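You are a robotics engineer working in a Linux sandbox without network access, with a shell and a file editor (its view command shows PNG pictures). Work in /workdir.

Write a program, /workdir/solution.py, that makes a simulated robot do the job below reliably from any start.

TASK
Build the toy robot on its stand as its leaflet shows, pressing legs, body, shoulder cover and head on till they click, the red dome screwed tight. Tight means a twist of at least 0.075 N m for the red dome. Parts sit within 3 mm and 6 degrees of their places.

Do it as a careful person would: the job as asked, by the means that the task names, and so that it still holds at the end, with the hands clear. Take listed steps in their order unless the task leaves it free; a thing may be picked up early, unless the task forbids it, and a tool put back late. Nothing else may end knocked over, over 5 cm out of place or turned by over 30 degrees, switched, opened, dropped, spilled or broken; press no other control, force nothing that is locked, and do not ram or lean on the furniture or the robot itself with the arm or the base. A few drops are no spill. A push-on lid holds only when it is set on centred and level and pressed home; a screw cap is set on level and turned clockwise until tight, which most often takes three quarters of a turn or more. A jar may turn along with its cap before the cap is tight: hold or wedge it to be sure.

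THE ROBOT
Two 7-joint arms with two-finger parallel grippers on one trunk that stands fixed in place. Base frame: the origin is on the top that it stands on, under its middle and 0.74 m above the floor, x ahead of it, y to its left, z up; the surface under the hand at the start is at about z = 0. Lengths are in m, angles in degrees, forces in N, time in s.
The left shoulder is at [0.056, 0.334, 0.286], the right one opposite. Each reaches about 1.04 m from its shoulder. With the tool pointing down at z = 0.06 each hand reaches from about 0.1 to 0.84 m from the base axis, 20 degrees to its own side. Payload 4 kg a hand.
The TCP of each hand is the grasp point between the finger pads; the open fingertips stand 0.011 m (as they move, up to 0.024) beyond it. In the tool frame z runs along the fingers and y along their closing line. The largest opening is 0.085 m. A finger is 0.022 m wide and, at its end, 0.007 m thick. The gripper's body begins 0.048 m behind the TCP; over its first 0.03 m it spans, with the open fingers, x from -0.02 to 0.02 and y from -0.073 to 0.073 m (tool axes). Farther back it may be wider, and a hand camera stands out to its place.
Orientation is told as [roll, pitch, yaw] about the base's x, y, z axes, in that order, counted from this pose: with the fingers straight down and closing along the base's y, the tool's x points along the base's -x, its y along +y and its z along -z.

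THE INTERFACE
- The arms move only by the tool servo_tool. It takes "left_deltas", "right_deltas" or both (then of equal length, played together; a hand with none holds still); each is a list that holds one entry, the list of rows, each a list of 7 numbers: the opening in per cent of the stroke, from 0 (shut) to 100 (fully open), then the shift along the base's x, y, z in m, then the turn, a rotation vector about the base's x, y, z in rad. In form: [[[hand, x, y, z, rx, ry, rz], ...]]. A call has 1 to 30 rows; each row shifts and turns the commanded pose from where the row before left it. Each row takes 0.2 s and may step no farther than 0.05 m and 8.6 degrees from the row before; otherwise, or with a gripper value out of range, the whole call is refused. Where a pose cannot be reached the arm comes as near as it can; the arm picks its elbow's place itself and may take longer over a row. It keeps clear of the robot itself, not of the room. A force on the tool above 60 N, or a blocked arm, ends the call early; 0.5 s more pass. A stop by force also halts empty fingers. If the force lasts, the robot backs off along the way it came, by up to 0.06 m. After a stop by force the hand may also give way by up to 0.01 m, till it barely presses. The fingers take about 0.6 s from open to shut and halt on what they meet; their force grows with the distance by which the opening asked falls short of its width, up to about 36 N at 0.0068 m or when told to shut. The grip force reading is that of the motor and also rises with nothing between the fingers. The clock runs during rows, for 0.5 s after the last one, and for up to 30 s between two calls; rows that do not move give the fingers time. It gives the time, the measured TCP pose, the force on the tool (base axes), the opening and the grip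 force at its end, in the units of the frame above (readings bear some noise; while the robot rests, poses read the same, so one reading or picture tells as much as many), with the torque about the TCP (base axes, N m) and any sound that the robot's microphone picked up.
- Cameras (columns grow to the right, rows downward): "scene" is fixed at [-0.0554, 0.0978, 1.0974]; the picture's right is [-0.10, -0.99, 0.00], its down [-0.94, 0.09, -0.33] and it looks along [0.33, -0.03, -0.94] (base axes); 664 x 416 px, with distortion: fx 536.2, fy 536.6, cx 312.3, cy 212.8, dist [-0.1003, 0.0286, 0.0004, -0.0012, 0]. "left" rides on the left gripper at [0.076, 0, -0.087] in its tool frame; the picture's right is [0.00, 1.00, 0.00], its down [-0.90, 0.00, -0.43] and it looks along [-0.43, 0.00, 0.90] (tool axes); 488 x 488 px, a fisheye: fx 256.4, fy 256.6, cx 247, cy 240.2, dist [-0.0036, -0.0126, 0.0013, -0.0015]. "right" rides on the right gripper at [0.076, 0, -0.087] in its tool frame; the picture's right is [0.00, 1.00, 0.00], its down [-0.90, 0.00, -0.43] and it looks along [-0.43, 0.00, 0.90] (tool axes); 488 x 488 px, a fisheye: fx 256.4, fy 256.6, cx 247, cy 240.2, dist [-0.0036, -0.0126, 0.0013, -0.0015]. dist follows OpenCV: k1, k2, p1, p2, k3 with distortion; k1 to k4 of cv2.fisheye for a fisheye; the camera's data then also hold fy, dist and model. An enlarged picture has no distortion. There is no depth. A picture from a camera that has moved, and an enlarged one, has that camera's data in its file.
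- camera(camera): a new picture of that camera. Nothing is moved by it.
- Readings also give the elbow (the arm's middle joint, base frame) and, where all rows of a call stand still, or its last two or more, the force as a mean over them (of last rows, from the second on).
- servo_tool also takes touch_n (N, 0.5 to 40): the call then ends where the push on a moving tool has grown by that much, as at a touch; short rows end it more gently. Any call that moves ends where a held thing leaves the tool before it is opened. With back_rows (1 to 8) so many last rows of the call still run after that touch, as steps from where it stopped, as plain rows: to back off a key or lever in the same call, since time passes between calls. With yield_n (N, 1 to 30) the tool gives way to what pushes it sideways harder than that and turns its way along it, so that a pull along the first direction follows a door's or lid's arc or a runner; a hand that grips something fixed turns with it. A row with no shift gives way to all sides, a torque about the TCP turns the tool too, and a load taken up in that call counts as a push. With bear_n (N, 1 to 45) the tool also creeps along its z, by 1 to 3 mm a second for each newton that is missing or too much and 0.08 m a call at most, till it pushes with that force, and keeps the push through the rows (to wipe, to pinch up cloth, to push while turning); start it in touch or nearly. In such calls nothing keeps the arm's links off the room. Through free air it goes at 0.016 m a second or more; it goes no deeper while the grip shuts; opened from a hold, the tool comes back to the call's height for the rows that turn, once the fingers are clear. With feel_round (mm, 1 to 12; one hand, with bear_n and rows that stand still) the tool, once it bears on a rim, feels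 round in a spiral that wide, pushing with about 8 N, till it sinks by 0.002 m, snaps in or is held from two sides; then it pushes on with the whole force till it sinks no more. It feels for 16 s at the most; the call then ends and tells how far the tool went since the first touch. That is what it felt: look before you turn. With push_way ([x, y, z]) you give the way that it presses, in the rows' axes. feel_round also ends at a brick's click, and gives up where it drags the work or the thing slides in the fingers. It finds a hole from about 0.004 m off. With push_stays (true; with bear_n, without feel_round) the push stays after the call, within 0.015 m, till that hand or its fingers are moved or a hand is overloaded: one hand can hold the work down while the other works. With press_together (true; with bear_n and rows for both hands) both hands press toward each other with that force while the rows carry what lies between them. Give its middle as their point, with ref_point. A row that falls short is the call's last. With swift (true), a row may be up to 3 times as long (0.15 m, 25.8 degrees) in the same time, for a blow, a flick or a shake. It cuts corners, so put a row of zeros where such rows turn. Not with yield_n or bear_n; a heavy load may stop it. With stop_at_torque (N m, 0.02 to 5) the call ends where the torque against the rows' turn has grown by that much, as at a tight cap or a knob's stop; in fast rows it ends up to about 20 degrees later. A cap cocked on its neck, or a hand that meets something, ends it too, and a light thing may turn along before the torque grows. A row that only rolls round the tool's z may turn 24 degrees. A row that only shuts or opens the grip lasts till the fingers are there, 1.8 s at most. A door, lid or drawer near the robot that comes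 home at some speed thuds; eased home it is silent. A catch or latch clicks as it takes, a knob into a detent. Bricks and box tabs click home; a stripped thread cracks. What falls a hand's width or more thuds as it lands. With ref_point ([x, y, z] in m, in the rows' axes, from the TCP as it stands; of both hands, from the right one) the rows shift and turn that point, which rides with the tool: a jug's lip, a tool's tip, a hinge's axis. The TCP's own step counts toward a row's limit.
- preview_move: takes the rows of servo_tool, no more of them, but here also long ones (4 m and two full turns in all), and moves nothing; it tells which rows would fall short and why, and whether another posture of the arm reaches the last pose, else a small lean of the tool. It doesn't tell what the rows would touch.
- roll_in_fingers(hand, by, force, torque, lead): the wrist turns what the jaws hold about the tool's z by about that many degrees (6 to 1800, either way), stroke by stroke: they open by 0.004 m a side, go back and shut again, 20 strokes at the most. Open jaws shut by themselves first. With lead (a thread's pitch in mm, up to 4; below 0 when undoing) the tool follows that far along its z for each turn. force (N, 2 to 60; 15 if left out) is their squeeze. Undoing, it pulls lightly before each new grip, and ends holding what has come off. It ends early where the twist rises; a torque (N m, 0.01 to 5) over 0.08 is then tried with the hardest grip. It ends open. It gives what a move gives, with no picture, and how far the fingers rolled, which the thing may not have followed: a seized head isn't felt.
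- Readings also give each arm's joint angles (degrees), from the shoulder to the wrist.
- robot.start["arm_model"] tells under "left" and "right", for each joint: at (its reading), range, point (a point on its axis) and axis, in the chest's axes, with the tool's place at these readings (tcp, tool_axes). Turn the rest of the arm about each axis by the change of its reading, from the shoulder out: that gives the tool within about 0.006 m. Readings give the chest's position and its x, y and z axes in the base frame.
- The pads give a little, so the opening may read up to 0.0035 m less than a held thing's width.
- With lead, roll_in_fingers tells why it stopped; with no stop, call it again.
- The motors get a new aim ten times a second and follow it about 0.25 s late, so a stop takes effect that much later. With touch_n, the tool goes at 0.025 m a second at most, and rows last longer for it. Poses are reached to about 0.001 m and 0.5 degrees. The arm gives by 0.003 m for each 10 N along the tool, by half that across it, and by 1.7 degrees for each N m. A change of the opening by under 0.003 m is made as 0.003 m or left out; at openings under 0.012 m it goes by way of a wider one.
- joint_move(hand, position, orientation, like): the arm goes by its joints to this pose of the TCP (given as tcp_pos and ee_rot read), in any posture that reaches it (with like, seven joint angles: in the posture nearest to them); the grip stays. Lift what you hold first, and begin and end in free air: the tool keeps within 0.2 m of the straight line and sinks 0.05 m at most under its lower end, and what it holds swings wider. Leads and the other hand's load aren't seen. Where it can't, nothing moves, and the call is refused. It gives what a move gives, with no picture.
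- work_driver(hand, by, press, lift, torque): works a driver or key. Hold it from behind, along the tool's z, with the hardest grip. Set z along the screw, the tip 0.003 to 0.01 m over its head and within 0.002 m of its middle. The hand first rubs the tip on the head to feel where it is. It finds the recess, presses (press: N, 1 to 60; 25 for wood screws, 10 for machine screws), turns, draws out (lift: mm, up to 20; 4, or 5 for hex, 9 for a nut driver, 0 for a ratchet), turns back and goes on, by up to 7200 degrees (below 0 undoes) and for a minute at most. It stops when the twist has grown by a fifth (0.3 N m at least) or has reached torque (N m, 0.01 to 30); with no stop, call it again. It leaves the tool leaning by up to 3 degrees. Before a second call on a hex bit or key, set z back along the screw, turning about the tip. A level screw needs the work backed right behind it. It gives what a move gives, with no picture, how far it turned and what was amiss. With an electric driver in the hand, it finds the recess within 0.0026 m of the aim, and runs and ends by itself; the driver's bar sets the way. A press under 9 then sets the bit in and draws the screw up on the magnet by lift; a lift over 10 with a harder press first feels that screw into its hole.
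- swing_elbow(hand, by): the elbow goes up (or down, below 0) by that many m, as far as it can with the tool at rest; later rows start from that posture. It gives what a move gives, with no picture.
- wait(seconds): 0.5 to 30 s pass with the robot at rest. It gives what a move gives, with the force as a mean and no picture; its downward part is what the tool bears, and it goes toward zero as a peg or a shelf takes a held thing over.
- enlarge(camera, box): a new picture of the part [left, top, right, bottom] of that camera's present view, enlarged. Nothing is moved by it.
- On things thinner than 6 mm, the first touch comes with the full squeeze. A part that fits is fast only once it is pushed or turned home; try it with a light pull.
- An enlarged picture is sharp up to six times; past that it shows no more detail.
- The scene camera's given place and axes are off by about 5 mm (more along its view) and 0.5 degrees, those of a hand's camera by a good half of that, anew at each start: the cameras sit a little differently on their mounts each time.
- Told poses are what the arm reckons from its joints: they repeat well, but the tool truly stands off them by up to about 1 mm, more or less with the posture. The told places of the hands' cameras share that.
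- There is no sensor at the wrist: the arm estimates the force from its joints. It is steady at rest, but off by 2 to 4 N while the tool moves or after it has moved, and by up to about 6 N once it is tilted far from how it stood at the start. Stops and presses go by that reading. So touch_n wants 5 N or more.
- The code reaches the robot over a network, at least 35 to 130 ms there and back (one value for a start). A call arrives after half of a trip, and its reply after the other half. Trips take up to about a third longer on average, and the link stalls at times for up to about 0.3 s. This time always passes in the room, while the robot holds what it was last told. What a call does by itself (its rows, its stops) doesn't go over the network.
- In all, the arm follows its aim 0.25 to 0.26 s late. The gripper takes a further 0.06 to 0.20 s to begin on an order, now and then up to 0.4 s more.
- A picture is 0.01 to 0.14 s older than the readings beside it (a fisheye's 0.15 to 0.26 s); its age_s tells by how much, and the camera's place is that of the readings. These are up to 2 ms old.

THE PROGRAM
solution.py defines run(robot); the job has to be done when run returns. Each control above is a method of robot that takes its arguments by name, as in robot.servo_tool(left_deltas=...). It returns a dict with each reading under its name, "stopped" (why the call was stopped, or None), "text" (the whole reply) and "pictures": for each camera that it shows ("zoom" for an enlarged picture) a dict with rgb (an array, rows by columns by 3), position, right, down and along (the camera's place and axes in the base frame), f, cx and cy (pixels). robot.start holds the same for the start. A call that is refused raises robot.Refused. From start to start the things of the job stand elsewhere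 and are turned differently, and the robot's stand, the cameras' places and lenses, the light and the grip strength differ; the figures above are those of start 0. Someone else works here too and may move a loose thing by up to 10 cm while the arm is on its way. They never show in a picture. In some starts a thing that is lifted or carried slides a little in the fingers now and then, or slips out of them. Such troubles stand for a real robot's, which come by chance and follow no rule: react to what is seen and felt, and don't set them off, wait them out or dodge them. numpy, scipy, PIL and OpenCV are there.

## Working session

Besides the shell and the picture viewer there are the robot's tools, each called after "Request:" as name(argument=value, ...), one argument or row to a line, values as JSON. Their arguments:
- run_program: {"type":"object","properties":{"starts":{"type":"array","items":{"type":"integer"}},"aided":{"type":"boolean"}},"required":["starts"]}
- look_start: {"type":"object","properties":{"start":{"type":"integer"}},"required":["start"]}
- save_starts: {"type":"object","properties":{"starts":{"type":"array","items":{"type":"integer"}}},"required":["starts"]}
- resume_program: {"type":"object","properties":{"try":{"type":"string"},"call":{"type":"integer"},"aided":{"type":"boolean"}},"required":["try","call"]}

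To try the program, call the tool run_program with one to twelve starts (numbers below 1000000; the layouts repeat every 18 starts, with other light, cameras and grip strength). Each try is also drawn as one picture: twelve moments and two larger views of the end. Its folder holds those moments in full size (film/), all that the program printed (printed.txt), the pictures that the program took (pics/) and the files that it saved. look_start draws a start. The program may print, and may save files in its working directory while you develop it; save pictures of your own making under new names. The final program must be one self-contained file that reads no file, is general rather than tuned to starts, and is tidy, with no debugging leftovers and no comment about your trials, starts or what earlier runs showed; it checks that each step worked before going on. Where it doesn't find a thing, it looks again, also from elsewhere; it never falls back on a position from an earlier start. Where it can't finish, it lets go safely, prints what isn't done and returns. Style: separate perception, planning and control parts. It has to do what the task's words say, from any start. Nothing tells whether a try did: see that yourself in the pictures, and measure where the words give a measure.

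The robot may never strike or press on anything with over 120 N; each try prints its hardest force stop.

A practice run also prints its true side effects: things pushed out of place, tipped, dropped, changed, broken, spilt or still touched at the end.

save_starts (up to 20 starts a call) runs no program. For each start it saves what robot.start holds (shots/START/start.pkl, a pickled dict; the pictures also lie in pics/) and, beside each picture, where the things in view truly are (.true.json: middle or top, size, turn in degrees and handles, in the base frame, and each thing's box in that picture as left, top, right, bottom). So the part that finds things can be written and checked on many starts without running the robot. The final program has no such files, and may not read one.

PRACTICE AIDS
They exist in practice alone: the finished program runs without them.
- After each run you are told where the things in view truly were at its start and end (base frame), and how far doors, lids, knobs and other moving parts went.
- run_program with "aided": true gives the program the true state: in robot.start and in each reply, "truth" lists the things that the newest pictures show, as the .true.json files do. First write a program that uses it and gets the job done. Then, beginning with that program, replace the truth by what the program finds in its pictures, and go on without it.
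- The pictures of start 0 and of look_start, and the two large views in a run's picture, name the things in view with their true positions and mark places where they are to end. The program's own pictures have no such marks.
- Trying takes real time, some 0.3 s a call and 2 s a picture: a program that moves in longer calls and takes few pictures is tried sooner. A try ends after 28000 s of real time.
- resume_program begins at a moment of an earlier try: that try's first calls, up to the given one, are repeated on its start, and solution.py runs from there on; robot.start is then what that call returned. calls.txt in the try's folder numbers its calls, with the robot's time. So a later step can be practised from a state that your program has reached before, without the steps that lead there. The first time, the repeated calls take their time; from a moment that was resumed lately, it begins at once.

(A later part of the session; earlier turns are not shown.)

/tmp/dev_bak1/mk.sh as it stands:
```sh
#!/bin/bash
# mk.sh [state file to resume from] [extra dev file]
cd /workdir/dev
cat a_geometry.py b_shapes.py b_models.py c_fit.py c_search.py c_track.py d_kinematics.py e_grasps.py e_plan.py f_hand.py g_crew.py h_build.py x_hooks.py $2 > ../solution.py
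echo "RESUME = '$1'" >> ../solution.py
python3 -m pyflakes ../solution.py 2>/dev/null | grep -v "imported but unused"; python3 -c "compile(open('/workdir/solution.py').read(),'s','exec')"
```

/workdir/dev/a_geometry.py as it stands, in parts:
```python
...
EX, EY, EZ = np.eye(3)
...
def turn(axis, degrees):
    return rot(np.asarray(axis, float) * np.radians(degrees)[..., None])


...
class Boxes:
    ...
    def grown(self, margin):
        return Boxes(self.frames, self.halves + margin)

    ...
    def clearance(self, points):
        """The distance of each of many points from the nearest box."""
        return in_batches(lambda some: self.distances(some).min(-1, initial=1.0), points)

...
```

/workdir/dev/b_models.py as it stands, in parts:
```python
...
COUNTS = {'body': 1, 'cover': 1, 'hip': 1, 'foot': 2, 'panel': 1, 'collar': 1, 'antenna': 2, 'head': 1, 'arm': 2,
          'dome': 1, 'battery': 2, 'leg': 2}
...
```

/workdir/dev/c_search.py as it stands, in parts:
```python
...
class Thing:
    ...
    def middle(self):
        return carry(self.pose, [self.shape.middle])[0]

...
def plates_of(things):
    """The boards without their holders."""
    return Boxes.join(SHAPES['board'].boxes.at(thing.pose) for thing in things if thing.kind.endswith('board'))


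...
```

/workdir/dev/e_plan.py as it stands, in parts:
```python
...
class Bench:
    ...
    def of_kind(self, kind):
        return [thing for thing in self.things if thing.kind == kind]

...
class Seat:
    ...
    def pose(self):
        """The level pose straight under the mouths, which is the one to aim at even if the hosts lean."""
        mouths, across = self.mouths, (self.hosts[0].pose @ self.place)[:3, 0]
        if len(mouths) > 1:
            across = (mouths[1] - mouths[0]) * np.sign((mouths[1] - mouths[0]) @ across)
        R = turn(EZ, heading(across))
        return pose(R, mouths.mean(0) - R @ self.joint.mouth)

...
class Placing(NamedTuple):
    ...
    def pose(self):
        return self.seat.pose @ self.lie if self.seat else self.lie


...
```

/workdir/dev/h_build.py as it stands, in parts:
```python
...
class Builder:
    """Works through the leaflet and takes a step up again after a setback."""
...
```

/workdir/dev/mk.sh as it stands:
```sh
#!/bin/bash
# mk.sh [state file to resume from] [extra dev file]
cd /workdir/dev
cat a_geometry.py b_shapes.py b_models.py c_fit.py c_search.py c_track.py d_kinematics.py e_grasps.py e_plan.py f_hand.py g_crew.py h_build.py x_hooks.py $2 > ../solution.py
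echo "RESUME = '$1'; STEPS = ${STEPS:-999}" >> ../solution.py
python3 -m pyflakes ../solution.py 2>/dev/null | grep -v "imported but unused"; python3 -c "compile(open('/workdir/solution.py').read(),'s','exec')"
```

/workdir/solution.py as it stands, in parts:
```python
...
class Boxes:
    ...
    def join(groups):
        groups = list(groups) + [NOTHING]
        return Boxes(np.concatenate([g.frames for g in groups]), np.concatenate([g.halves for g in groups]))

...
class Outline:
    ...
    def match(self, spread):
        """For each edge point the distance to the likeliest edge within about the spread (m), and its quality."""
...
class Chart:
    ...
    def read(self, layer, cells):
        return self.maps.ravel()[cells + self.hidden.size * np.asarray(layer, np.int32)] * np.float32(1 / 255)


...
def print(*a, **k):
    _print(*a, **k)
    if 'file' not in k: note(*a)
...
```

```bash
cd /workdir/dev; (timeout 560 python3 t_plan.py 0 1 2 3 4 5 6 7 8 > /tmp/a.txt 2>&1 &  timeout 560 python3 t_plan.py 27 28 29 30 31 32 33 34 35 > /tmp/b.txt 2>&1; wait); cat /tmp/a.txt /tmp/b.txt; grep -n "=====\|placing" ../runs/038_start204/log.txt | grep -A3 "= arm" | cut -c1-120
```

```text
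0 70s leg:r0>0w22[T]r45>45w22 pan:l15>15w44[T]l45>45w44d20 arm:l2>2w34[T]l62>30w34[H]l0>0w20 arm:r15>13w12[T]l62>30w34[H]r0>0w20
1 51s bat:missingFAIL!! arm:r3>2w34[T]r62>30w34[H]l0>0w20 arm:l10>45w20[H]l0>0w20
2 66s leg:l15>15w12[T]l45>45w22 arm:r10>2w34[T]r62>30w34[H]l0>0w20 arm:l3>2w17[T]l62>30w34[H]l0>0w20 dom:r4>0w22[T]l0>0w22
3 65s leg:l1>0w22[T]l45>45w22 bod:l33>53w62[T]l44>15w50 pan:l16>75w44[H]l0>0w28d7 arm:l17>17w17[T]l62>30w34[H]l15>15w20 arm:l14>2w17[T]l62>30w34[H]l15>15w20
4 114s foo:r11>15w32[T]r0>0w34 leg:r1>0w22[T]r45>45w22 arm:l51>30w17[T]l60>45w17[T]l45>30w20 arm:r18>13w17[T]l62>30w34[H]l15>15w20
5 65s leg:l1>30w62[T]l30>60w22 bod:l35>53w62[T]l44>15w50 pan:l15>75w44d8[H]l0>0w28d7 arm:l14>75w20[H]l15>15w20 arm:r47>45w34[H]l15>15w20 dom:r5>0w22[T]l0>0w22
Traceback (most recent call last):
  File "/workdir/dev/t_plan.py", line 16, in <module>
    b=bench_of(st); t0=time.time(); fitted={'stand':b.of_kind('stand')}; msg=[]; active='left'
  File "/workdir/dev/t_plan.py", line 4, in bench_of
    b=Bench(); b.things=[Thing(*x) for x in pickle.load(open(f'/tmp/det{st}.pkl','rb')) if x[2]>.4 or x[0] not in COUNTS]
                                                        ~~~~^^^^^^^^^^^^^^^^^^^^^^^^^^
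FileNotFoundError: [Errno 2] No such file or directory: '/tmp/det6.pkl'
27 70s pan:r3>0w44[T]l60>30w44d20 arm:l12>13w16[T]l62>30w34[H]l15>15w20 arm:l3>2w34[T]l62>30w34[H]r0>0w20
28 107s leg:r1>0w22[T]r45>45w22 pan:l45>45w44d8[H]r30>30w18d20 arm:l2>2w17[T]r62>30w34[H]r0>0w20 arm:l21>28w34[T]l62>30w34[H]l0>0w20
29 70s bod:l18>65w62[T]l59>0w50 bat:l2>0w14[T]l60>30w14d7 arm:l2>2w16[T]l62>30w34[H]l15>15w20 arm:l10>2w17[T]l62>30w34[H]l0>0w20 dom:r3>0w22[T]l0>0w22
30 73s leg:l14>15w22[T]l30>60w22 bod:l20>65w62[T]l44>15w50 arm:r2>2w16[T]r62>30w34[H]l0>0w20 arm:l18>2w17[T]r62>30w34[H]l0>0w20
31 70s leg:r0>0w62[T]l45>45w22 bod:l23>75w70[T]l0>0w50 arm:l1>2w17[T]l62>30w34[H]l15>15w20 arm:r10>2w17[T]r62>30w34[H]r0>0w20
32 57s pan:r12>15w50[T]l45>45w44d20 arm:l13>13w17[T]r47>45w34[H]l15>15w20 arm:FAIL!!
33 51s arm:l62>30w34[H]l15>15w20 arm:l17>17w34[T]l62>30w34[H]l0>0w20
206:[891 1346s] ===== arm cpu 127 rss 398 now 226
211:[921 1399s] placing table [349.43 119.92  12.5 ] drop 0 tilt 2
217:[930 1410s] ===== arm cpu 137 rss 398 now 226
222:[963 1480s] placing post board [ 275.09 -244.3    17.4 ] drop 0 tilt 45
234:[995 1514s] ===== arm cpu 146 rss 398 now 226
239:[1026 1572s] placing body [268.16  74.92  72.34] drop 0 tilt 0
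248:[1055 1604s] ===== arm cpu 154 rss 398 now 228
253:[1085 1657s] placing table [378.29 215.89  12.5 ] drop 0 tilt 17
259:[1094 1668s] ===== arm cpu 161 rss 398 now 228
274:[1134 1740s] placing post board [ 355.66 -210.16   17.01] drop 0 tilt 30
287:[1158 1770s] ===== arm cpu 168 rss 398 now 228
292:[1193 1832s] placing body [153.37 119.04  72.76] drop 0 tilt 15
305:[1235 1875s] ===== collar cpu 177 rss 398 now 228
310:[1270 1952s] placing cover [210.69  97.18 186.78] drop 7 tilt 15
```

```bash
cd /workdir/dev; grep -c shoved ../runs/03[1-8]_start32/log.txt; cat > x_shift.py <<'EOF'

_b = Builder.build
def shifted_build(self):
    b = self.bench.of_kind('post board')[0]
    move = pose(turn(EZ, 3.0), b.middle - turn(EZ, 3.0) @ b.middle + np.array([0.012, -0.03, 0]))
    plate = plates_of([b]).grown(0.1 * EZ)
    for t in self.bench.things:
        if t is b or (t.kind in COUNTS and plate.clearance(t.middle[None]) < 0): t.pose = move @ t.pose
    _b(self)
Builder.build = shifted_build
EOF
STEPS=5 ./mk.sh /workdir/runs/038_start204/state_930.pkl x_shift.py
```

```text
../runs/031_start32/log.txt:1
../runs/035_start32/log.txt:0
```

Request:
resume_program(
  try="038_start204",
  call=930,
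  aided=true,
)

```text
start 204: the program ran to its end; ended at 1817 s after 238 calls; force stops 0; side effects: none; picture: runs/041_start204/film.png
truly, at the start (base frame, m): robot stand middle [0.213, 0.104, 0.009], turned 158.0 degrees; robot foot middle [0.151, 0.232, 0.021], turned 32.0 degrees; robot foot middle [0.187, 0.304, 0.021], turned -89.0 degrees; robot hip block middle [0.348, 0.31, 0.023], turned -17.0 degrees; green battery middle [0.254, 0.368, 0.034], turned -40.0 degrees; green battery middle [0.252, 0.236, 0.034], turned 145.0 degrees; robot chest panel middle [0.21, 0.457, 0.019], turned 82.0 degrees; robot arm middle [0.26, -0.262, 0.018], turned -127.0 degrees; robot arm middle [0.373, -0.145, 0.018], turned -48.0 degrees; robot collar middle [0.147, -0.125, 0.01], turned 165.0 degrees; robot antenna middle [0.36, -0.075, 0.037], turned -90.0 degrees; robot antenna middle [0.325, -0.145, 0.037], turned -90.0 degrees; robot leg middle [0.34, 0.237, 0.02], turned 139.0 degrees; robot leg middle [0.213, 0.348, 0.02], turned -51.0 degrees; robot body middle [0.356, 0.421, 0.037], turned -32.0 degrees; robot shoulder cover middle [0.178, -0.041, 0.03], turned -67.0 degrees
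truly, at the end (base frame, m): robot stand middle [0.213, 0.104, 0.009], turned 158.0 degrees; robot foot middle [0.237, 0.095, 0.024], turned 158.0 degrees; robot foot middle [0.191, 0.113, 0.024], turned 158.0 degrees; robot hip block middle [0.211, 0.097, 0.09], turned -22.0 degrees; green battery middle [0.225, 0.085, 0.145], turned 111.0 degrees; green battery middle [0.192, 0.098, 0.145], turned -93.0 degrees; robot chest panel middle [0.224, 0.129, 0.129], turned 158.0 degrees; robot arm middle [0.372, 0.171, 0.011], turned 0.0 degrees; robot arm middle [0.261, 0.077, 0.117], turned -22.0 degrees; robot collar middle [0.147, -0.125, 0.01], turned 166.0 degrees; robot antenna middle [0.36, -0.075, 0.037], turned -90.0 degrees; robot antenna middle [0.325, -0.145, 0.037], turned -90.0 degrees; robot leg middle [0.188, 0.106, 0.056], turned -21.0 degrees; robot leg middle [0.234, 0.087, 0.056], turned -111.0 degrees; robot body middle [0.212, 0.1, 0.129], turned 158.0 degrees; robot shoulder cover middle [0.211, 0.097, 0.177], turned 159.0 degrees
Setback: the post board is not where it should be
Given up: enough
Not done: arm, collar, head, dome, antenna
END cpu 41 foot(-1,-1,0 t0 y0) foot(-1,-0,0 t0 y0) leg(-1,-0,0 t0 y1) leg(-1,-0,0 t0 y1) hip(-1,-1,0 t0 y0) body(-1,-1,0 t0 y0) battery(-1,-2,0 t0) battery(-0,-2,0 t0) panel(-1,-1,0 t2 y0) cover(-1,-1,0 t0 y1) arm(-67,-130,-106 t92 y22) arm(1,-1,0 t3 y0) collar(-25,229,-171 t18) antenna(-182,103,-203 t0) antenna(-175,181,-203 t0)
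```

```bash
cd /workdir/dev; grep -v "follow\|eased" ../runs/041_start204/log.txt | cut -c1-160 | head -32
```

```text
[930 0s] ===== arm cpu 1 rss 89 now 89
[938 1426s] examine arm 103 2 [0.1  0.57 0.19] [ 0.39 -0.28  0.04] share 0.67 truth-est [ 0.04  0.97 -0.44] tilt 92 yaw 30.0
[953 1458s] take arm 104 3 [ 0.4  -0.35  0.01] [-0.09 -0.02  0.13] share 0.67 truth-est [-0.35  1.32 -0.45] tilt 92 yaw 30.0 right tilt 47 w 34
[958 1466s] gripped 0.0341 0.034 [-0.47  0.67 -0.66] [-0.05 -0.1   0.15]
[960 1467s] hold arm 105 [-0.16 -0.94 -0.06] [ 0.  0. -0.] share 0.72 truth-est [-0.3   1.53 -0.38] tilt 92 yaw 30.0
[963 1480s] placing post board [ 292.24 -274.15   17.4 ] drop 0 tilt 45
[965 1482s] hold arm 106 [0.49 1.18 0.22] [ 0.64 -0.56  0.02] share 0.82 truth-est [-0.47 -0.16 -0.15] tilt 0 yaw -87.0
[973 1490s] host post board 107 2 [1.73 1.91 1.46] [ 0.21  0.88 -0.08] share 0.09
[977 1504s] placing table [334.43 164.92  12.5 ] drop 0 tilt 47
[979 1505s] hold arm 108 [-0.37 -1.02 -0.12] [-0.31  0.78 -0.11] share 0.95 truth-est [-0.36  1.37 -0.01] tilt 92 yaw 30.0
[982 1508s] hold arm 109 [-0.25 -0.18 -0.08] [-0.01 -0.    0.  ] share 0.97 truth-est [-0.4   0.89 -0.25] tilt 91 yaw 30.0
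[984 1511s] put down [0.51 0.07 0.48] [0.1 0.2 1.3]
[986 1514s] Setback: the post board is not where it should be
[986 1514s] ===== arm cpu 12 rss 157 now 110
[996 1531s] examine post board 110 2 [-12.02  30.53  -0.  ] [ 0.    0.   -2.97] share 0.45
[1005 1554s] examine toy 111 2 [ 0.62  0.45 -0.  ] [ 0.   -0.    0.23] share 0.39
[1005 1554s] ===== arm cpu 18 rss 157 now 124
[1014 1578s] examine arm 112 2 [-0.07  1.03  0.35] [0.21 0.2  0.16] share 0.67 truth-est [ 0.21  0.51 -0.59] tilt 92 yaw 30.0
[1026 1597s] take arm 113 3 [ 0.17 -0.78 -0.62] [ 0.02 -0.23 -0.07] share 0.67 truth-est [0.04 1.29 0.03] tilt 92 yaw 30.0 right tilt 62 w 34
[1031 1604s] gripped 0.0341 0.034 [ 0.08 -0.53  0.07] [-0.46  0.32 -0.01]
[1033 1606s] hold arm 114 [ 0.14 -0.45  0.08] [-0.01  0.    0.01] share 0.65 truth-est [-0.43  1.45 -0.06] tilt 92 yaw 29.0
[1034 1608s] REFUSED [ 19.  55.  -2.  99. -68.  67. 152.] [ 12.  20.   1. 107.  -6.  83.  -8.] [ 0.29 -0.25  0.23] it found no way there; nothing moved
[1035 1610s] trace [ 0.34 -0.71 -0.31] [ 1. -0.  2. -0. -1.  1.  0.]
[1036 1612s] trace [0.39 0.47 0.45] [ 3.  0.  4. -0. -2.  3.  1.]
[1037 1614s] trace [-0.81 -0.08 -0.07] [ 4. -0.  6.  0. -3.  3.  2.]
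[1038 1616s] trace [-0.25 -0.14 -0.4 ] [ 6.  0.  9.  0. -4.  4.  4.]
[1039 1617s] trace [0.43 0.13 0.08] [ 8. -0. 13.  0. -6.  5.  5.]
[1040 1619s] trace [-0.22 -0.18  0.13] [10.  0. 15.  0. -6.  7.  6.]
[1041 1621s] trace [ 0.6   0.26 -0.02] [12.  1. 18.  0. -7.  7.  7.]
[1042 1623s] trace [-0.53  0.44  0.25] [15.  1. 23.  1. -8.  7.  9.]
[1043 1625s] trace [ 0.34 -0.01  0.08] [17.  1. 26.  1. -9.  7. 11.]
[1045 1630s] placing post board [ 275.11 -243.77   17.4 ] drop 0 tilt 30
```

```bash
cd /workdir/dev; sed -n 1,86p a_geometry.py; cat b_shapes.py
```

```text
"""Builds the toy robot of the leaflet on its stand.

The file has five parts: geometry, the models of the toy's parts, perception, planning and control.
"""
import collections
import copy
import functools
import itertools
from typing import NamedTuple

import cv2
import numpy as np
from scipy.spatial import ConvexHull
from scipy.spatial.transform import Rotation

# ======================================================================================================================
# Geometry
# ======================================================================================================================

MM = 0.001
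EX, EY, EZ = np.eye(3)
TOOL_DOWN = np.diag([-1.0, 1.0, -1.0])


def unit(v):
    v = np.asarray(v, float)
    return v / np.maximum(np.linalg.norm(v, axis=-1, keepdims=True), 1e-12)


def rot(vector):
    """Rotation matrices of rotation vectors."""
    vector = np.asarray(vector, float)
    return Rotation.from_rotvec(vector.reshape(-1, 3)).as_matrix().reshape(vector.shape[:-1] + (3, 3))


def rotvec(matrix):
    return Rotation.from_matrix(matrix.reshape(-1, 3, 3)).as_rotvec().reshape(matrix.shape[:-2] + (3,))


def turn(axis, degrees):
    return rot(np.asarray(axis, float) * np.radians(degrees)[..., None])


def pose(R=None, p=(0.0, 0.0, 0.0)):
    """Homogeneous transforms of rotations and places."""
    R, p = np.eye(3) if R is None else np.asarray(R), np.asarray(p, float)
    T = np.zeros(np.broadcast_shapes(R.shape[:-2], p.shape[:-1]) + (4, 4))
    T[..., :3, :3], T[..., :3, 3], T[..., 3, 3] = R, p, 1.0
    return T


def inverse(T):
    R = np.swapaxes(T[..., :3, :3], -1, -2)
    return pose(R, -(R @ T[..., :3, 3:])[..., 0])


def carry(T, points):
    """The points (n, 3) under the transforms (..., 4, 4)."""
    return np.asarray(points) @ np.swapaxes(T[..., :3, :3], -1, -2) + T[..., None, :3, 3]


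def shifted(T, shift):
    return pose(T[..., :3, :3], T[..., :3, 3] + shift)


def angle(R):
    """The size of rotations in degrees."""
    return np.degrees(np.arccos(np.clip((np.trace(R[..., :3, :3], axis1=-2, axis2=-1) - 1) / 2, -1, 1)))


def slant(direction):
    """The angle of unit vectors from straight up in degrees."""
    return np.degrees(np.arccos(np.clip(direction[..., 2], -1, 1)))


def heading(direction):
    return np.degrees(np.arctan2(direction[..., 1], direction[..., 0]))


def align(a, b):
    """The smallest rotation that takes the direction a to b."""
    a, b = unit(a), unit(b)
    axis = np.cross(a, b)
    if np.linalg.norm(axis) < 1e-9:
        axis = np.cross(a, EX if abs(a[0]) < 0.9 else EY)
    return rot(unit(axis) * np.arccos(np.clip(a @ b, -1, 1)))


# ======================================================================================================================
# The toy's parts: x runs across the toy, its front faces -y, z is up; the drawings are in millimetres
# ======================================================================================================================

RED, BLUE, YELLOW, GREEN, GREY, DARK, WOOD, ANY, CLOTH = range(9)
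SLABS = unit([(1, 0, 0), (0, 1, 0), (0, 0, 1), (1, 1, 0), (1, -1, 0)])


class Piece:
    """A block or an upright cylinder with rounded edges, or the outline of a hole or print on a face."""

    def __init__(self, x, y, z, colour, bevel=0.0, circular=False, face=None):
        spans = np.array([v if np.ndim(v) else (-v / 2, v / 2) for v in (x, y, z)], float) * MM
        self.centre, self.half = spans.mean(1), np.abs(spans[:, 1] - spans[:, 0]) / 2
        self.colour, self.bevel, self.circular = colour, bevel * MM, circular
        self.face = None if face is None else np.array(face, float)

    def edges(self, step):
        """Rows of: place, tangent, the two normals, the rounding's radius and whether a crease shows."""
        c, h, rows = self.centre, self.half, []
        normal = 2 if self.face is None else int(np.argmax(np.abs(self.face)))
        eye, r = np.eye(3), self.bevel
        if self.circular:
            u, v = (normal + 1) % 3, (normal + 2) % 3
            for a in np.linspace(0, 2 * np.pi, max(int(2 * np.pi * h[u] / step), 12), endpoint=False):
                out, along = np.cos(a) * eye[u] + np.sin(a) * eye[v], np.cos(a) * eye[v] - np.sin(a) * eye[u]
                if self.face is not None:
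                    rows.append((c + out * h[u], along, self.face, -out, 0.0, True))
                    continue
                for s, bevel in ((1, r), (-1, min(r, 0.5 * MM))):
                    rows.append((c + out * (h[0] - bevel) + s * EZ * (h[2] - bevel), along, s * EZ, out, bevel,
                                 bevel < 2 * MM))
        for axis in range(3):
            u, v = (axis + 1) % 3, (axis + 2) % 3
            length = h[axis] - max(r, 0.3 * MM)
            count = max(int(round(2 * length / step)), 1)
            places = c + ((np.arange(count) + 0.5) * 2 / count - 1)[:, None] * length * eye[axis]
            for su, sv in itertools.product((-1, 1), repeat=2):
                a, b = su * eye[u], sv * eye[v]
                if self.face is not None:
                    if not self.circular and axis != normal and (a + b) @ self.face > 0:
                        out = a + b - self.face
                        rows += [(p + out * h, eye[axis], self.face, -out, 0.0, True) for p in places]
                elif not self.circular:
                    rows += [(p + a * (h[u] - r) + b * (h[v] - r), eye[axis], a, b, r, True) for p in places]
                elif axis == 2 and length > 0:
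                    rows += [(p, EZ, a, b, h[0], False) for p in places]
        return rows

    def patches(self, step):
        """Rows of points on the surface with their normals."""
        rows, eye = [], np.eye(3)
        for axis, s in itertools.product(range(3), (-1, 1)):
            if self.face is not None and self.face[axis] != s:
                continue
            u, v = (axis + 1) % 3, (axis + 2) % 3
            counts = [max(int(round(2 * self.half[k] / step)), 1) for k in (u, v)]
            for a, b in itertools.product(*[((np.arange(n) + 0.5) * 2 / n - 1) * 0.85 for n in counts]):
                p, n = s * eye[axis] + a * eye[u] + b * eye[v], s * eye[axis]
                if self.circular and self.face is None and axis < 2:
                    n = unit(p * (1, 1, 0))
                    p = n + p * EZ
                elif self.circular and np.hypot(a, b) > 0.8:
                    continue
                rows.append((self.centre + p * (self.half - self.bevel) + n * self.bevel, n))
        return rows

    def moved(self, T):
        """The piece in a frame that is turned by whole quarters."""
        R, piece = np.round(T[:3, :3]), copy.copy(self)
        piece.centre, piece.half = R @ self.centre + T[:3, 3], np.abs(R) @ self.half
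        piece.face = None if self.face is None else R @ self.face
        return piece

    def extents(self):
        diagonal = self.half[0] if self.circular else self.half[:2].sum() / np.sqrt(2) - 0.41 * self.bevel
        return np.r_[self.half, diagonal, diagonal]


def block(x, y, z, colour, bevel=0.5):
    return Piece(x, y, z, colour, bevel)


def post(diameter, z, colour, bevel=0.3, x=0.0, y=0.0):
    return Piece((x - diameter / 2, x + diameter / 2), (y - diameter / 2, y + diameter / 2), z, colour, bevel, True)


def mark(face, x, y, z, colour=ANY, circular=False):
    return Piece(x, y, z, colour, 0.0, circular, face)


def around(middle, size):
    return middle - size / 2, middle + size / 2


class Shape:
    """What a thing looks like and what room it takes; so many turns about z leave it alike, 0 if it is round."""

    def __init__(self, *pieces, step=2.0, turns=1, reversible=False):
        self.pieces, self.turns, self.reversible = pieces, turns, reversible
        solids = [p for p in pieces if p.face is None]
        self.boxes = Boxes(pose(p=[p.centre for p in solids]), [p.half for p in solids])
        corners = self.boxes.corners()
        self.low, self.high, self.hull = corners.min(0), corners.max(0), corners[ConvexHull(corners).vertices]
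        self.middle, self.size = (self.low + self.high) / 2, np.linalg.norm(self.high - self.low)
        self.weight = np.average(self.boxes.frames[:, :3, 3], 0, self.boxes.halves.prod(1))
        self.slab_middles = np.array([SLABS @ p.centre for p in solids])
        self.slab_halves = np.array([p.extents() for p in solids])
        self.step = step * MM
        owners = [solids.index(p) if p.face is None else -1 for p in pieces]
        self.edges = self.sample_edges(owners)
        self.patches = self.sample_patches(owners)

    def inside(self, points, owner):
        within = (np.abs((points @ SLABS.T)[:, None] - self.slab_middles) < self.slab_halves).all(2)
        return (within & (np.arange(within.shape[1]) != owner[:, None])).any(1)

    def sample_edges(self, owners):
        rows = [row + (owner, k, piece.colour) for k, (piece, owner) in enumerate(zip(self.pieces, owners))
                for row in piece.edges(self.step)]
        names = 'place', 'tangent', 'first', 'second', 'radius', 'crease', 'owner', 'piece', 'colour'
        e = {name: np.array(column) for name, column in zip(names, zip(*rows))}
        corner = e['place'] + e['radius'][:, None] * (e['first'] + e['second'])
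        buried = [self.inside(corner + 0.15 * MM * e[a] - (e['radius'][:, None] + 0.15 * MM) * e[b], e['owner'])
                  for a, b in (('first', 'second'), ('second', 'first'))]
        keep = ~(buried[0] & buried[1]) | (e['owner'] < 0)
        return {name: column[keep] for name, column in e.items()}

    def sample_patches(self, owners):
        rows = [row + (owner, piece.colour) for piece, owner in zip(self.pieces, owners)
                for row in piece.patches(2.5 * self.step)]
        p = {name: np.array(column) for name, column in zip(('place', 'normal', 'owner', 'colour'), zip(*rows))}
        keep = ~self.inside(p['place'] + 0.3 * MM * p['normal'], p['owner']) & (p['colour'] != ANY)
        for piece in self.pieces:
            if piece.face is not None:
                keep &= ~((np.abs(p['place'] - piece.centre) < piece.half + 0.5 * MM).all(1) & (p['owner'] >= 0))
        return {name: column[keep] for name, column in p.items()}

    def silhouette(self, eye):
        """The edge points that an eye sees: their numbers, their places, and the way out where they lie on a rim."""
        e = self.edges
        sight = unit(eye - e['place'])
        first, second = (e['first'] * sight).sum(1), (e['second'] * sight).sum(1)
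        printed, rim = e['owner'] < 0, first * second < 0
        keep = np.where(printed, first > 0.2, rim | (e['crease'] & (first > 0.08) & (second > 0.08)))
        out = np.where(rim[:, None], np.abs(second)[:, None] * e['first'] + np.abs(first)[:, None] * e['second'],
                       e['first'] + e['second'])
        out = np.where(printed[:, None], e['first'], unit(out))
        places = e['place'] + e['radius'][:, None] * out
        index = np.nonzero(keep)[0]
        index = index[~self.hides(places[index] + 0.4 * MM * out[index], e['owner'][index], eye)]
        return index, places[index], (out * (rim & ~printed)[:, None])[index]

    def facing(self, eye):
        """The numbers of the surface patches that an eye sees, and how squarely it sees them."""
        p = self.patches
        square = (unit(eye - p['place']) * p['normal']).sum(1)
        index = np.nonzero(square > 0.15)[0]
        index = index[~self.hides(p['place'][index] + 0.4 * MM * p['normal'][index], p['owner'][index], eye)]
        return index, square[index]

    def rests(self):
        """The poses in which it lies on a level top above the origin, with the tilt (degrees) that would tip it."""
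        hull, weight, found = ConvexHull(self.hull), self.weight, []
        for plane in np.unique(hull.equations.round(6), axis=0):
            R = align(plane[:3], -EZ)
            points = (hull.points - weight) @ R.T
            height = -points[:, 2].min()
            margin = -ConvexHull(points[points[:, 2] < 0.2 * MM - height, :2]).equations[:, 2].max()
            spin = abs(plane[2]) < 0.99 and any(abs(T[2, 2] - R[2, 2]) < 0.1 for T, _ in found)
            twin = spin and (self.turns in (0, 4) or self.turns == 2 and any(
                np.allclose(T[2, :2], -R[2, :2], atol=0.1) for T, _ in found))
            if margin > 0.05 * height and not twin and all(T[2, :3] @ R[2] < 0.99 for T, _ in found):
                found.append((pose(R, height * EZ - R @ weight), np.degrees(np.arctan(margin / height))))
        return found

    def lowest(self, T):
        """The height of its lowest point at each of the poses."""
        return in_batches(lambda some: (some[:, 2, :3] @ self.hull.T).min(1), T) + T[:, 2, 3]

    def likenesses(self, step=30):
        """The turns that leave it alike."""
        turns = pose(turn(EZ, np.arange(0, 360, 360 / self.turns if self.turns else step)))
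        return np.concatenate([turns, turns @ pose(turn(EX, 180.0), 2 * self.middle)]) if self.reversible else turns

    def likest(self, T, goal):
        """The pose T, turned as near to the goal as leaves the shape alike."""
        options = T @ self.likenesses(1)
        return options[angle(inverse(goal) @ options).argmin()]

    def hides(self, points, owner, eye):
        """Which of its own surface points the shape hides from an eye, all in its own frame."""
        hit = crossed((points @ SLABS.T)[:, None] - self.slab_middles, ((eye - points) @ SLABS.T)[:, None],
                      self.slab_halves)
        return (hit & (np.arange(hit.shape[1]) != owner[:, None])).any(1)
```

```bash
cd /workdir/dev; sed -n 1,95p d_kinematics.py; cat e_grasps.py; grep -h "examine toy" ../runs/03[5-9]*/log.txt | awk '{print $NF}' | sort -n | tr '\n' ' '
```

```text
# ======================================================================================================================
# Planning: the robot's own shape, its postures and its ways
# ======================================================================================================================

STROKE, ARM_GAP = 0.085, 0.025
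PAD_HALF_WIDTH, PAD_LENGTH = 0.011, 0.0375
CAMERA_PLACE = np.array([0.076, 0.0, -0.087])
CAMERA_AXES = unit([[0, 1, 0], [-0.903, 0, -0.43], [-0.43, 0, 0.903]]).T
TABLE = Boxes.spanning((-0.5, 1.0, -1.5, 1.5, -0.2, 0.0))
WALL_AND_SHELF = Boxes.spanning((0.68, 1.0, -1.5, 1.5, 0.0, 1.2), (0.41, 1.0, -1.5, 1.5, 0.725, 1.2))
SIDE_WALL = Boxes.spanning((-1.0, 1.0, -1.5, -0.67, 0.0, 1.2))
MAST = Boxes.spanning((-0.08, 0.09, -0.065, 0.065, 0.0, 0.14), (-0.5, 0.03, -0.09, 0.09, 0.0, 0.3),
                      (-0.5, -0.03, -0.14, 0.14, 0.0, 1.0))


def tip_reach(width):
    """How far the fingertips stand beyond the TCP at this opening."""
    return np.sqrt(0.0575 ** 2 - (width / 2 - 0.0057) ** 2) - 0.0331


def finger_boxes(width):
    """Pads, finger backs and links at this opening, in the tool frame."""
    def link(a, b, half_x, side):
        a, b = np.array([0, side * a[0], a[1]]), np.array([0, side * b[0], b[1]])
        return Boxes([pose(align(EZ, b - a), (a + b) / 2)], [(half_x, 0.0065, np.linalg.norm(b - a) / 2 + 0.006)])

    y, tip = width / 2, tip_reach(width)
    swing = np.radians(np.interp(width, (0.0, 0.025, STROKE), (38.0, 23.0, -12.0)))
    driver = (0.0306 + 0.0325 * np.cos(swing), -0.0845 + 0.0325 * np.sin(swing))
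    groups = [Boxes.spanning(*[(-0.011, 0.011, s * y, s * (y + 0.007), tip - PAD_LENGTH, tip) for s in (-1, 1)])]
    for s in (-1, 1):
        groups += [Boxes.spanning((-0.011, 0.011, s * (y + 0.006), s * (y + 0.013), tip - 0.040, tip - 0.0055),
                                  (-0.015, 0.015, s * (y + 0.002), s * (y + 0.030), tip - 0.054, tip - 0.038)),
                   link((0.0132, -0.0775), (y + 0.0075, tip - 0.0445), 0.0195, s),
                   link(driver, (y + 0.0255, tip - 0.051), 0.014, s)]
    return Boxes.join(groups)


PALM = Boxes.join([
    Boxes.spanning((-0.016, 0.016, -0.026, 0.026, -0.065, -0.048), (-0.02, 0.02, -0.043, 0.043, -0.10, -0.062),
                   (-0.038, 0.038, -0.021, 0.021, -0.25, -0.097), (-0.021, 0.021, -0.038, 0.038, -0.25, -0.097),
                   (-0.032, 0.032, -0.032, 0.032, -0.25, -0.097), (-0.055, -0.03, -0.018, 0.018, -0.123, -0.081),
                   (0.03, 0.081, -0.046, 0.046, -0.167, -0.137)),
    Boxes([pose(turn(EY, -25.4), (0.081, 0, -0.0995)), pose(turn(EY, -25.4), (0.052, 0, -0.114))],
          [(0.015, 0.016, 0.014), (0.022, 0.012, 0.006)])])


def hand_boxes(*widths):
    """The whole hand with its fingers at each of these openings."""
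    return Boxes.join([finger_boxes(w) for w in widths] + [PALM])


def rod(a, b, radius):
    """An eight-sided rod from a to b."""
    frames = pose(align(EZ, b - a) @ turn(EZ, np.arange(0.0, 180, 45)), (a + b) / 2)
    return Boxes(frames, [(radius, 0.414 * radius, np.linalg.norm(b - a) / 2 + 0.85 * radius)] * 4)


class Chain:
    """The kinematics of one arm; joint angles are in radians."""

    SWIVELS = np.radians([0, -15, 15, -30, 30, -50, 50, -75, 75])
    LINKS = ((1, 3, 9, 0.052), (3, 5, 8, 0.047), (5, 6, 4, 0.043))

    def __init__(self, model, chest):
        T, points, axes = pose(p=chest), [], []
        for point, axis, reading in zip(np.array(model['point']), unit(model['axis']), model['at']):
            points.append(carry(T, [point])[0])
            axes.append(T[:3, :3] @ axis)
            T = T @ pose(turn(axis, -reading), point - turn(axis, -reading) @ point)
        self.points, self.axes = np.array(points), np.array(axes)
        self.tool = T @ pose(Rotation.from_matrix(np.array(model['tool_axes']).T).as_matrix(), model['tcp'])
        self.low, self.high = np.radians(model['range']).T
        self.low[3] = np.radians(20.0)
        self.signs = np.sign(self.axes[:, 1] + self.axes[:, 2])
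        self.shoulder = np.r_[self.points[0, :2], self.points[1, 2]]
        self.column = rod(self.shoulder * (1 - EZ), self.shoulder, 0.052)
        self.radii = np.concatenate([np.full(count, radius) for _, _, count, radius in self.LINKS])

    def forward(self, q):
        """The joints' points and axes and the tool's pose for postures (n, 7)."""
        R, p = np.tile(np.eye(3), (len(q), 1, 1)), np.zeros((len(q), 3))
        points, axes = np.empty((len(q), 7, 3)), np.empty((len(q), 7, 3))
        for k, (point, axis) in enumerate(zip(self.points, self.axes)):
            points[:, k], axes[:, k] = R @ point + p, R @ axis
            K = np.cross(np.eye(3), axis)
            R = R @ (np.eye(3) + np.sin(q[:, k, None, None]) * K + (1 - np.cos(q[:, k, None, None])) * (K @ K))
            p = points[:, k] - R @ point
        return points, axes, pose(R, p) @ self.tool

    def solve(self, goals, q, steps=4):
        """Moves the postures as little as it can onto the tool poses; also tells which got there."""
        q = q.copy()


# ======================================================================================================================
# Planning: grasps, and the places where a part can be taken or left with them
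# ======================================================================================================================

PLAY = 0.008
HALF_TURN = pose(turn(EZ, np.array([0.0, 180.0])))


class Grasps:
    """The ways to hold a shape: tool poses in its frame, in groups of one orientation, and how poor each hold is."""

    def __init__(self, shape):
        rows, eye = [], np.eye(3)
        spans = {0: (181, 0, 1), 4: (181, 0, 90)}.get(shape.turns, (360, 360, 360))
        ways = [(axis, degrees) for axis, span in enumerate(spans) for degrees in np.arange(0.0, span, 15)]
        for group, (axis, degrees) in enumerate(ways):
            z = turn(eye[axis], degrees) @ eye[axis - 1]
            holds = self.holds(shape, axis, np.array([np.cross(eye[axis], z), eye[axis], z]).T)
            rows += [(group, *hold) for hold in self.thinned(shape, holds)]
        self.groups, self.tools, self.widths, self.centres, self.spreads, self.flaws = map(np.array, zip(*rows))

    @staticmethod
    def thinned(shape, holds):
        """The best of the holds that are not too near each other and in which only the pads touch the shape."""
        clear = np.zeros(len(holds), bool)
        tools, widths = np.array([hold[0] for hold in holds]), np.array([hold[1] for hold in holds])
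        for width in np.unique(widths):
            hand = Boxes.join([finger_boxes(width + 0.004), PALM])
            clear[widths == width] = hand.at(tools[widths == width]).gap(shape.boxes, 0.002) > 0.0009
        kept, pitch = [], np.array([2.0, 1.0, 1.0]) * max(shape.size / 30, 1.9 * MM)
        for k in np.argsort([hold[-1] for hold in holds]):
            if clear[k]:
                kept.append(holds[k])
                clear &= (np.abs((tools[:, :3, 3] - tools[k, :3, 3]) @ tools[k, :3, :3]) > pitch).any(1)
        return kept

    @staticmethod
    def faces(shape, axis, points):
        """How far the shape reaches to either side along an axis, on the lines through the points."""
        sides = np.full((2,) + points.shape[:-1], -1.0)
        for piece in (piece for piece in shape.pieces if piece.face is None):
            offset = np.abs(points - piece.centre) * (1 - np.eye(3)[axis])
            reach = np.where((offset <= piece.half).all(-1), piece.half[axis], -1.0)
            if piece.circular and axis < 2:
                reach = reach * np.sqrt(np.maximum(1 - (offset[..., 1 - axis] / piece.half[0]) ** 2, 0.3))
            if piece.bevel > 3 * MM:
                beyond = np.maximum(points[..., 2] - piece.centre[2] - piece.half[2] + piece.bevel, 0)
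                reach = reach - piece.bevel + np.sqrt(np.maximum(piece.bevel ** 2 - beyond ** 2, 0))
            sides = np.maximum(sides, [reach - piece.centre[axis], reach + piece.centre[axis]])
        return sides

    def holds(self, shape, axis, R):
        """Rows of: the tool's pose, the width, the middle and spread of the faces that the pads press, and the flaw."""
        outline, middle = shape.hull @ R, (shape.weight @ R)[0]
        count = int(np.abs(outline[:, 0] - middle).max() / (3 * MM)) + 2
        xs = middle + MM * np.arange(-3 * count - 13, 3 * count + 14)
        zs = np.arange(outline[:, 2].min() - 36 * MM, min(outline[:, 2].max(), outline[:, 2].min() + 0.05) + 0.008, MM)
        grid = np.stack(np.meshgrid(xs, zs, indexing='ij'), -1)
        windows = np.lib.stride_tricks.sliding_window_view
        sides = windows(self.faces(shape, axis, grid @ R[:, ::2].T), (27, 40), (1, 2))[:, ::3, ::2]
        tips = grid[13:-13:3, 37:-2:2]
        reach = sides.max((3, 4))
        pressed = (sides[..., 4:-4, 12:-4] > np.maximum(reach, -0.5)[..., None, None] - 0.6 * MM).all(0)
        offsets = MM * np.stack(np.meshgrid(np.arange(-9, 10), np.arange(-25, -1), indexing='ij'), -1).reshape(-1, 2)
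        rows = []
        for i, j in zip(*np.nonzero((pressed.sum((2, 3)) > 14) & (reach.sum(0) < STROKE - PLAY - MM))):
            patch = offsets[pressed[i, j].ravel()]
            (across, back), width = patch.mean(0), round(reach[:, i, j].sum(), 4)
            narrow, broad = np.sqrt(np.abs(np.linalg.eigvalsh(np.cov(patch.T))))
            tip = R @ (tips[i, j, 0], (reach[1, i, j] - reach[0, i, j]) / 2, tips[i, j, 1])
            centre, spread = tip + R @ (across, 0, back), np.hypot(narrow, broad) + MM
            flaw = (0.008 / spread + 0.001 / (narrow + MM) + np.linalg.norm(centre - shape.weight) / 0.04
                    + (across / 0.006) ** 2 + (min(back + 0.014, 0) / 0.008) ** 2 + 3 * max(0.0055 + back, 0) / 0.003)
            rows.append((pose(R, tip - R[:, 2] * tip_reach(width)), width, centre, spread, flaw))
        return [row for row in rows if row[-1] < 7.0]


grasps_of = functools.cache(Grasps)
0.00 0.00 0.10 0.12 0.13 0.14 0.14 0.17 0.20 0.20 0.21 0.35 0.35 0.35 0.36 0.37 0.37 0.38 0.38 0.38 0.39 0.39 0.40 0.40 0.41 0.41 0.41 0.41 0.41 0.41 0.41 0.41 0.42 0.42 0.42 0.42 0.42 0.42 0.43 0.43 0.43 0.43 0.43 0.43 0.44 0.44 0.44 0.45 0.45 0.45 0.46 0.46 0.46 0.47 0.47 0.48 0.49 0.49 0.50 0.51 0.51 0.52 0.52 0.53 0.53 0.53 0.53 0.53 0.56 0.56 0.56 0.60 0.60 0.61 0.62 0.64 
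```

```bash
cd /workdir/runs; for r in 03[5-8]*; do echo -n "$r: "; grep "\] screw" $r/log.txt | sed -E 's/.*screw (\[[^]]*\]) (None|stopped[^;]*;?[^0-9]*)/\1 \2/' | awk '{printf "%s/%s ", ($0 ~ /twist/ ? "T" : "-"), $(NF-1)}'; grep "seated dome" $r/log.txt | cut -d' ' -f7-20 | head -1; echo; done | grep -v '^$'; grep -h "\] screw" 038_start204/log.txt
```

```text
035_start3: -/720.0 T/364.0 T/9.0 [-0.13 -0.2   0.29] [ 2.39 -2.57 -0.42] share 0.66
035_start32: -/720.0 T/348.0 T/8.0 [-1.32  0.73  0.48] [ 3.48 -0.5  -0.06] share 0.66
035_start35: -/720.0 T/354.0 T/2.0 [0.85 1.1  1.41] [ 1.33 -2.84  0.25] share 0.66
035_start5: -/720.0 T/359.0 T/17.0 [-0.07  0.34  0.35] [-1.34  0.83 -0.15] share 0.67
035_start6: -/720.0 T/360.0 T/18.0 [-1.72  0.08  0.7 ] [0.09 1.21 0.04] share 0.69
035_start8: -/720.0 T/347.0 T/9.0 [0.72 0.15 0.49] [-1.27 -2.71  0.13] share 0.66
036_start108: 
036_start109: 
036_start110: 
036_start112: -/720.0 T/367.0 T/18.0 [-2.26  1.    1.25] [ 0.07  0.83 -0.05] share 0.70
036_start115: 
036_start117: -/720.0 T/356.0 T/18.0 [ 0.77 -0.47  0.68] [ 0.94 -3.35  0.45] share 0.65
036_start118: -/720.0 T/376.0 T/23.0 [-1.47 -0.83  0.17] [ 0.51 -3.53  0.12] share 0.62
036_start121: -/720.0 T/355.0 T/9.0 [-0.39 -1.49  1.39] [-0.82 -2.47 -0.21] share 0.65
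036_start123: -/720.0 T/361.0 T/12.0 [-1.48 -0.2   0.94] [-1.57 -2.65 -0.06] share 0.65
036_start124: 
037_start108: -/720.0 T/363.0 T/18.0 [-0.93  0.52  0.83] [-2.31 -1.98  0.04] share 0.69
037_start109: -/720.0 T/380.0 T/11.0 [-0.   -0.79  0.93] [ 1.19 -2.68 -0.31] share 0.67
037_start110: -/720.0 T/361.0 T/9.0 [-1.07 -0.71  1.11] [ 1.21 -3.22 -0.88] share 0.66
037_start115: -/720.0 T/332.0 T/9.0 [-0.69 -2.08  0.49] [-2.59 -2.15  0.38] share 0.64
037_start124: -/720.0 T/366.0 T/29.0 [-1.26 -1.49  1.26] [-0.62 -2.35  0.13] share 0.67
037_start26: -/720.0 T/349.0 T/19.0 [-0.55 -0.56  0.89] [ 2.4  -2.04 -0.81] share 0.68
037_start29: -/720.0 T/357.0 T/9.0 [-0.68 -0.72  1.42] [ 0.12 -3.16 -0.39] share 0.64
037_start30: -/720.0 T/376.0 T/19.0 [ 0.64 -1.8   0.78] [-1.66 -2.45  1.13] share 0.64
038_start201: 
038_start202: -/720.0 T/371.0 T/18.0 [-0.38 -0.12 -0.39] [-3.31  0.67  0.33] share 0.65
038_start203: -/720.0 T/359.0 T/2.0 [ 0.78 -1.6   1.08] [ 2.37 -3.02 -0.16] share 0.63
038_start204: -/720.0 T/339.0 T/8.0 [0.07 0.17 0.3 ] [ 3.34 -1.22  0.59] share 0.66
038_start205: -/720.0 T/345.0 T/9.0 [ 1.3  -0.54  0.3 ] [ 0.7  -3.64 -0.42] share 0.65
038_start206: -/720.0 T/376.0 T/9.0 [ 0.27 -0.29  0.08] [-2.64  0.03 -0.13] share 0.66
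038_start207: -/720.0 T/361.0 T/12.0 [-0.4  -0.21  0.48] [ 2.12 -2.12  1.04] share 0.66
038_start208: 
038_start209: -/720.0 T/370.0 T/18.0 [ 0.07 -0.97  0.78] [-3.14 -0.7   0.15] share 0.66
[1420 2197s] screw [-0.2  -0.36 -2.2 ] None 720.0 0.0348
[1424 2230s] screw [ 0.1  -1.06  1.  ] the twist at the wrist rose to the torque asked for 339.0 0.0348
[1428 2244s] screw [1.   0.14 2.1 ] the twist at the wrist rose to the torque asked for 8.0 0.0343
```

```bash
cd /workdir/dev; grep -h "SOUND" ../runs/03[5-8]*/log.txt | sed 's/.*SOUND//' | sort | uniq -c; cat > final.py <<'EOF'
"""Writes ../solution.py without the development hooks."""
import re, ast
files='a_geometry b_shapes b_models c_fit c_search c_track d_kinematics e_grasps e_plan f_hand g_crew h_build'.split()
s=''.join(open(f'/workdir/dev/{f}.py').read() for f in files)
s=''.join(l for l in s.splitlines(True) if not re.match(r'\s*(note|hook)\(', l) and not l.rstrip().endswith('# dev'))
ast.parse(s)
open('/workdir/solution.py','w').write(s)
for n,l in enumerate(s.splitlines(),1):
    if len(l)>120: print('LONG',n,len(l),l.strip()[:70])
t=ast.parse(s); names=[]
for node in ast.walk(t):
    if isinstance(node,(ast.FunctionDef,ast.ClassDef)): names.append(node.name)
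    if isinstance(node,ast.Name) and isinstance(node.ctx,ast.Store): names.append(node.id)
    if isinstance(node,ast.Attribute) and isinstance(node.ctx,ast.Store): names.append(node.attr)
    if isinstance(node,ast.arg): names.append(node.arg)
print('ONCE',[n for n in set(names) if len(re.findall(r'\b'+n+r'\b',s))==1])
for f in ast.walk(t):
    if isinstance(f,ast.FunctionDef):
        loads={n.id for n in ast.walk(f) if isinstance(n,ast.Name) and isinstance(n.ctx,ast.Load)}
        un=[n.id for n in ast.walk(f) if isinstance(n,ast.Name) and isinstance(n.ctx,ast.Store) and n.id not in loads and n.id!='_']+[a.arg for a in f.args.args if a.arg not in loads and a.arg!='self' and a.arg[0]!='_']
        if un: print('UNUSED',f.name,un)
print(len(s.splitlines()),'lines')
EOF
python3 final.py; grep -n "note(\|hook(" [a-h]_*.py | cut -c1-120
```

```text
    134  snap
      6  thud
      2  thud, thud
      1  thud, thud, thud
c_track.py:89:        note('follow', len(self), round(near.share, 2), np.round([option.share for option in far], 2))
f_hand.py:113:        note('press', force, self.reading('contact_force'), self.reading('wrist_torque'))
f_hand.py:118:                note('eased', (self.tool - lowest)[:3, 3] / MM, self.reading('contact_force'), self.idle)
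f_hand.py:133:            note('REFUSED', np.degrees(self.posture).round(), np.degrees(posture).round(), goal[:3, 3], wh
f_hand.py:138:            note('POSTURE OFF', np.degrees(self.posture).round(), np.degrees(posture).round())
f_hand.py:151:            note('trace', (self.tool - poses[-1])[:3, 3] * 1000, np.degrees(self.posture - way[first:first
g_crew.py:127:        hook('survey', self, views, close)
g_crew.py:141:        hook('leaflet', self, views)
g_crew.py:191:            hook('examine', self, thing, found, views)
g_crew.py:219:            hook('search', self, thing, found, views)
h_build.py:29:        hook('take', self, part, found, views, pick, width)
h_build.py:37:            note('gripped', hand.width, width, off[:3, 3] / MM, np.degrees(rotvec(off[:3, :3])))
h_build.py:51:        hook('hold', self, hand, hand.imprint.first, view)
h_build.py:68:            note('reimprint', len(hand.imprint), len(fresh))
h_build.py:70:        hook('hold', self, hand, found, view)
h_build.py:94:        note('shoved', push.way / MM, (hand.tool - push.tool)[:3, 3] / MM)
h_build.py:103:        hook('placing', self, hand, placing)
h_build.py:121:        note('put down', (part.pose - placing.pose)[:3, 3] / MM, hand.reading('contact_force'))
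h_build.py:179:                hook('host', self, host, found, views)
h_build.py:204:            note('probe', aim[:2] / MM, landing / MM, 'entry', entry / MM, f'shown {shown:.2f}')
h_build.py:212:                note('host moved')
h_build.py:226:        note('backed off', showing(risen, view, others)[1], showing(hosts, view, others)[1])
h_build.py:251:            note('screw', (hand.tool[:3, 3] - place) / MM, reply['stopped'], reply.get('fingers rolled'),
h_build.py:304:            hook('step', self, kind)
h_build.py:385:        hook('seated', self, part, found, views)
h_build.py:432:    hook('end', builder)Traceback (most recent call last):
  File "/workdir/dev/final.py", line 6, in <module>
    ast.parse(s)
    ~~~~~~~~~^^^
    return compile(source, filename, mode, flags,
                   _feature_version=feature_version, optimize=optimize)
  File "<unknown>", line 2203
    return np.abs(self.posture - posture).max() < np.radians(20)
    ^^^^^^
IndentationError: expected an indented block after 'if' statement on line 2202
```

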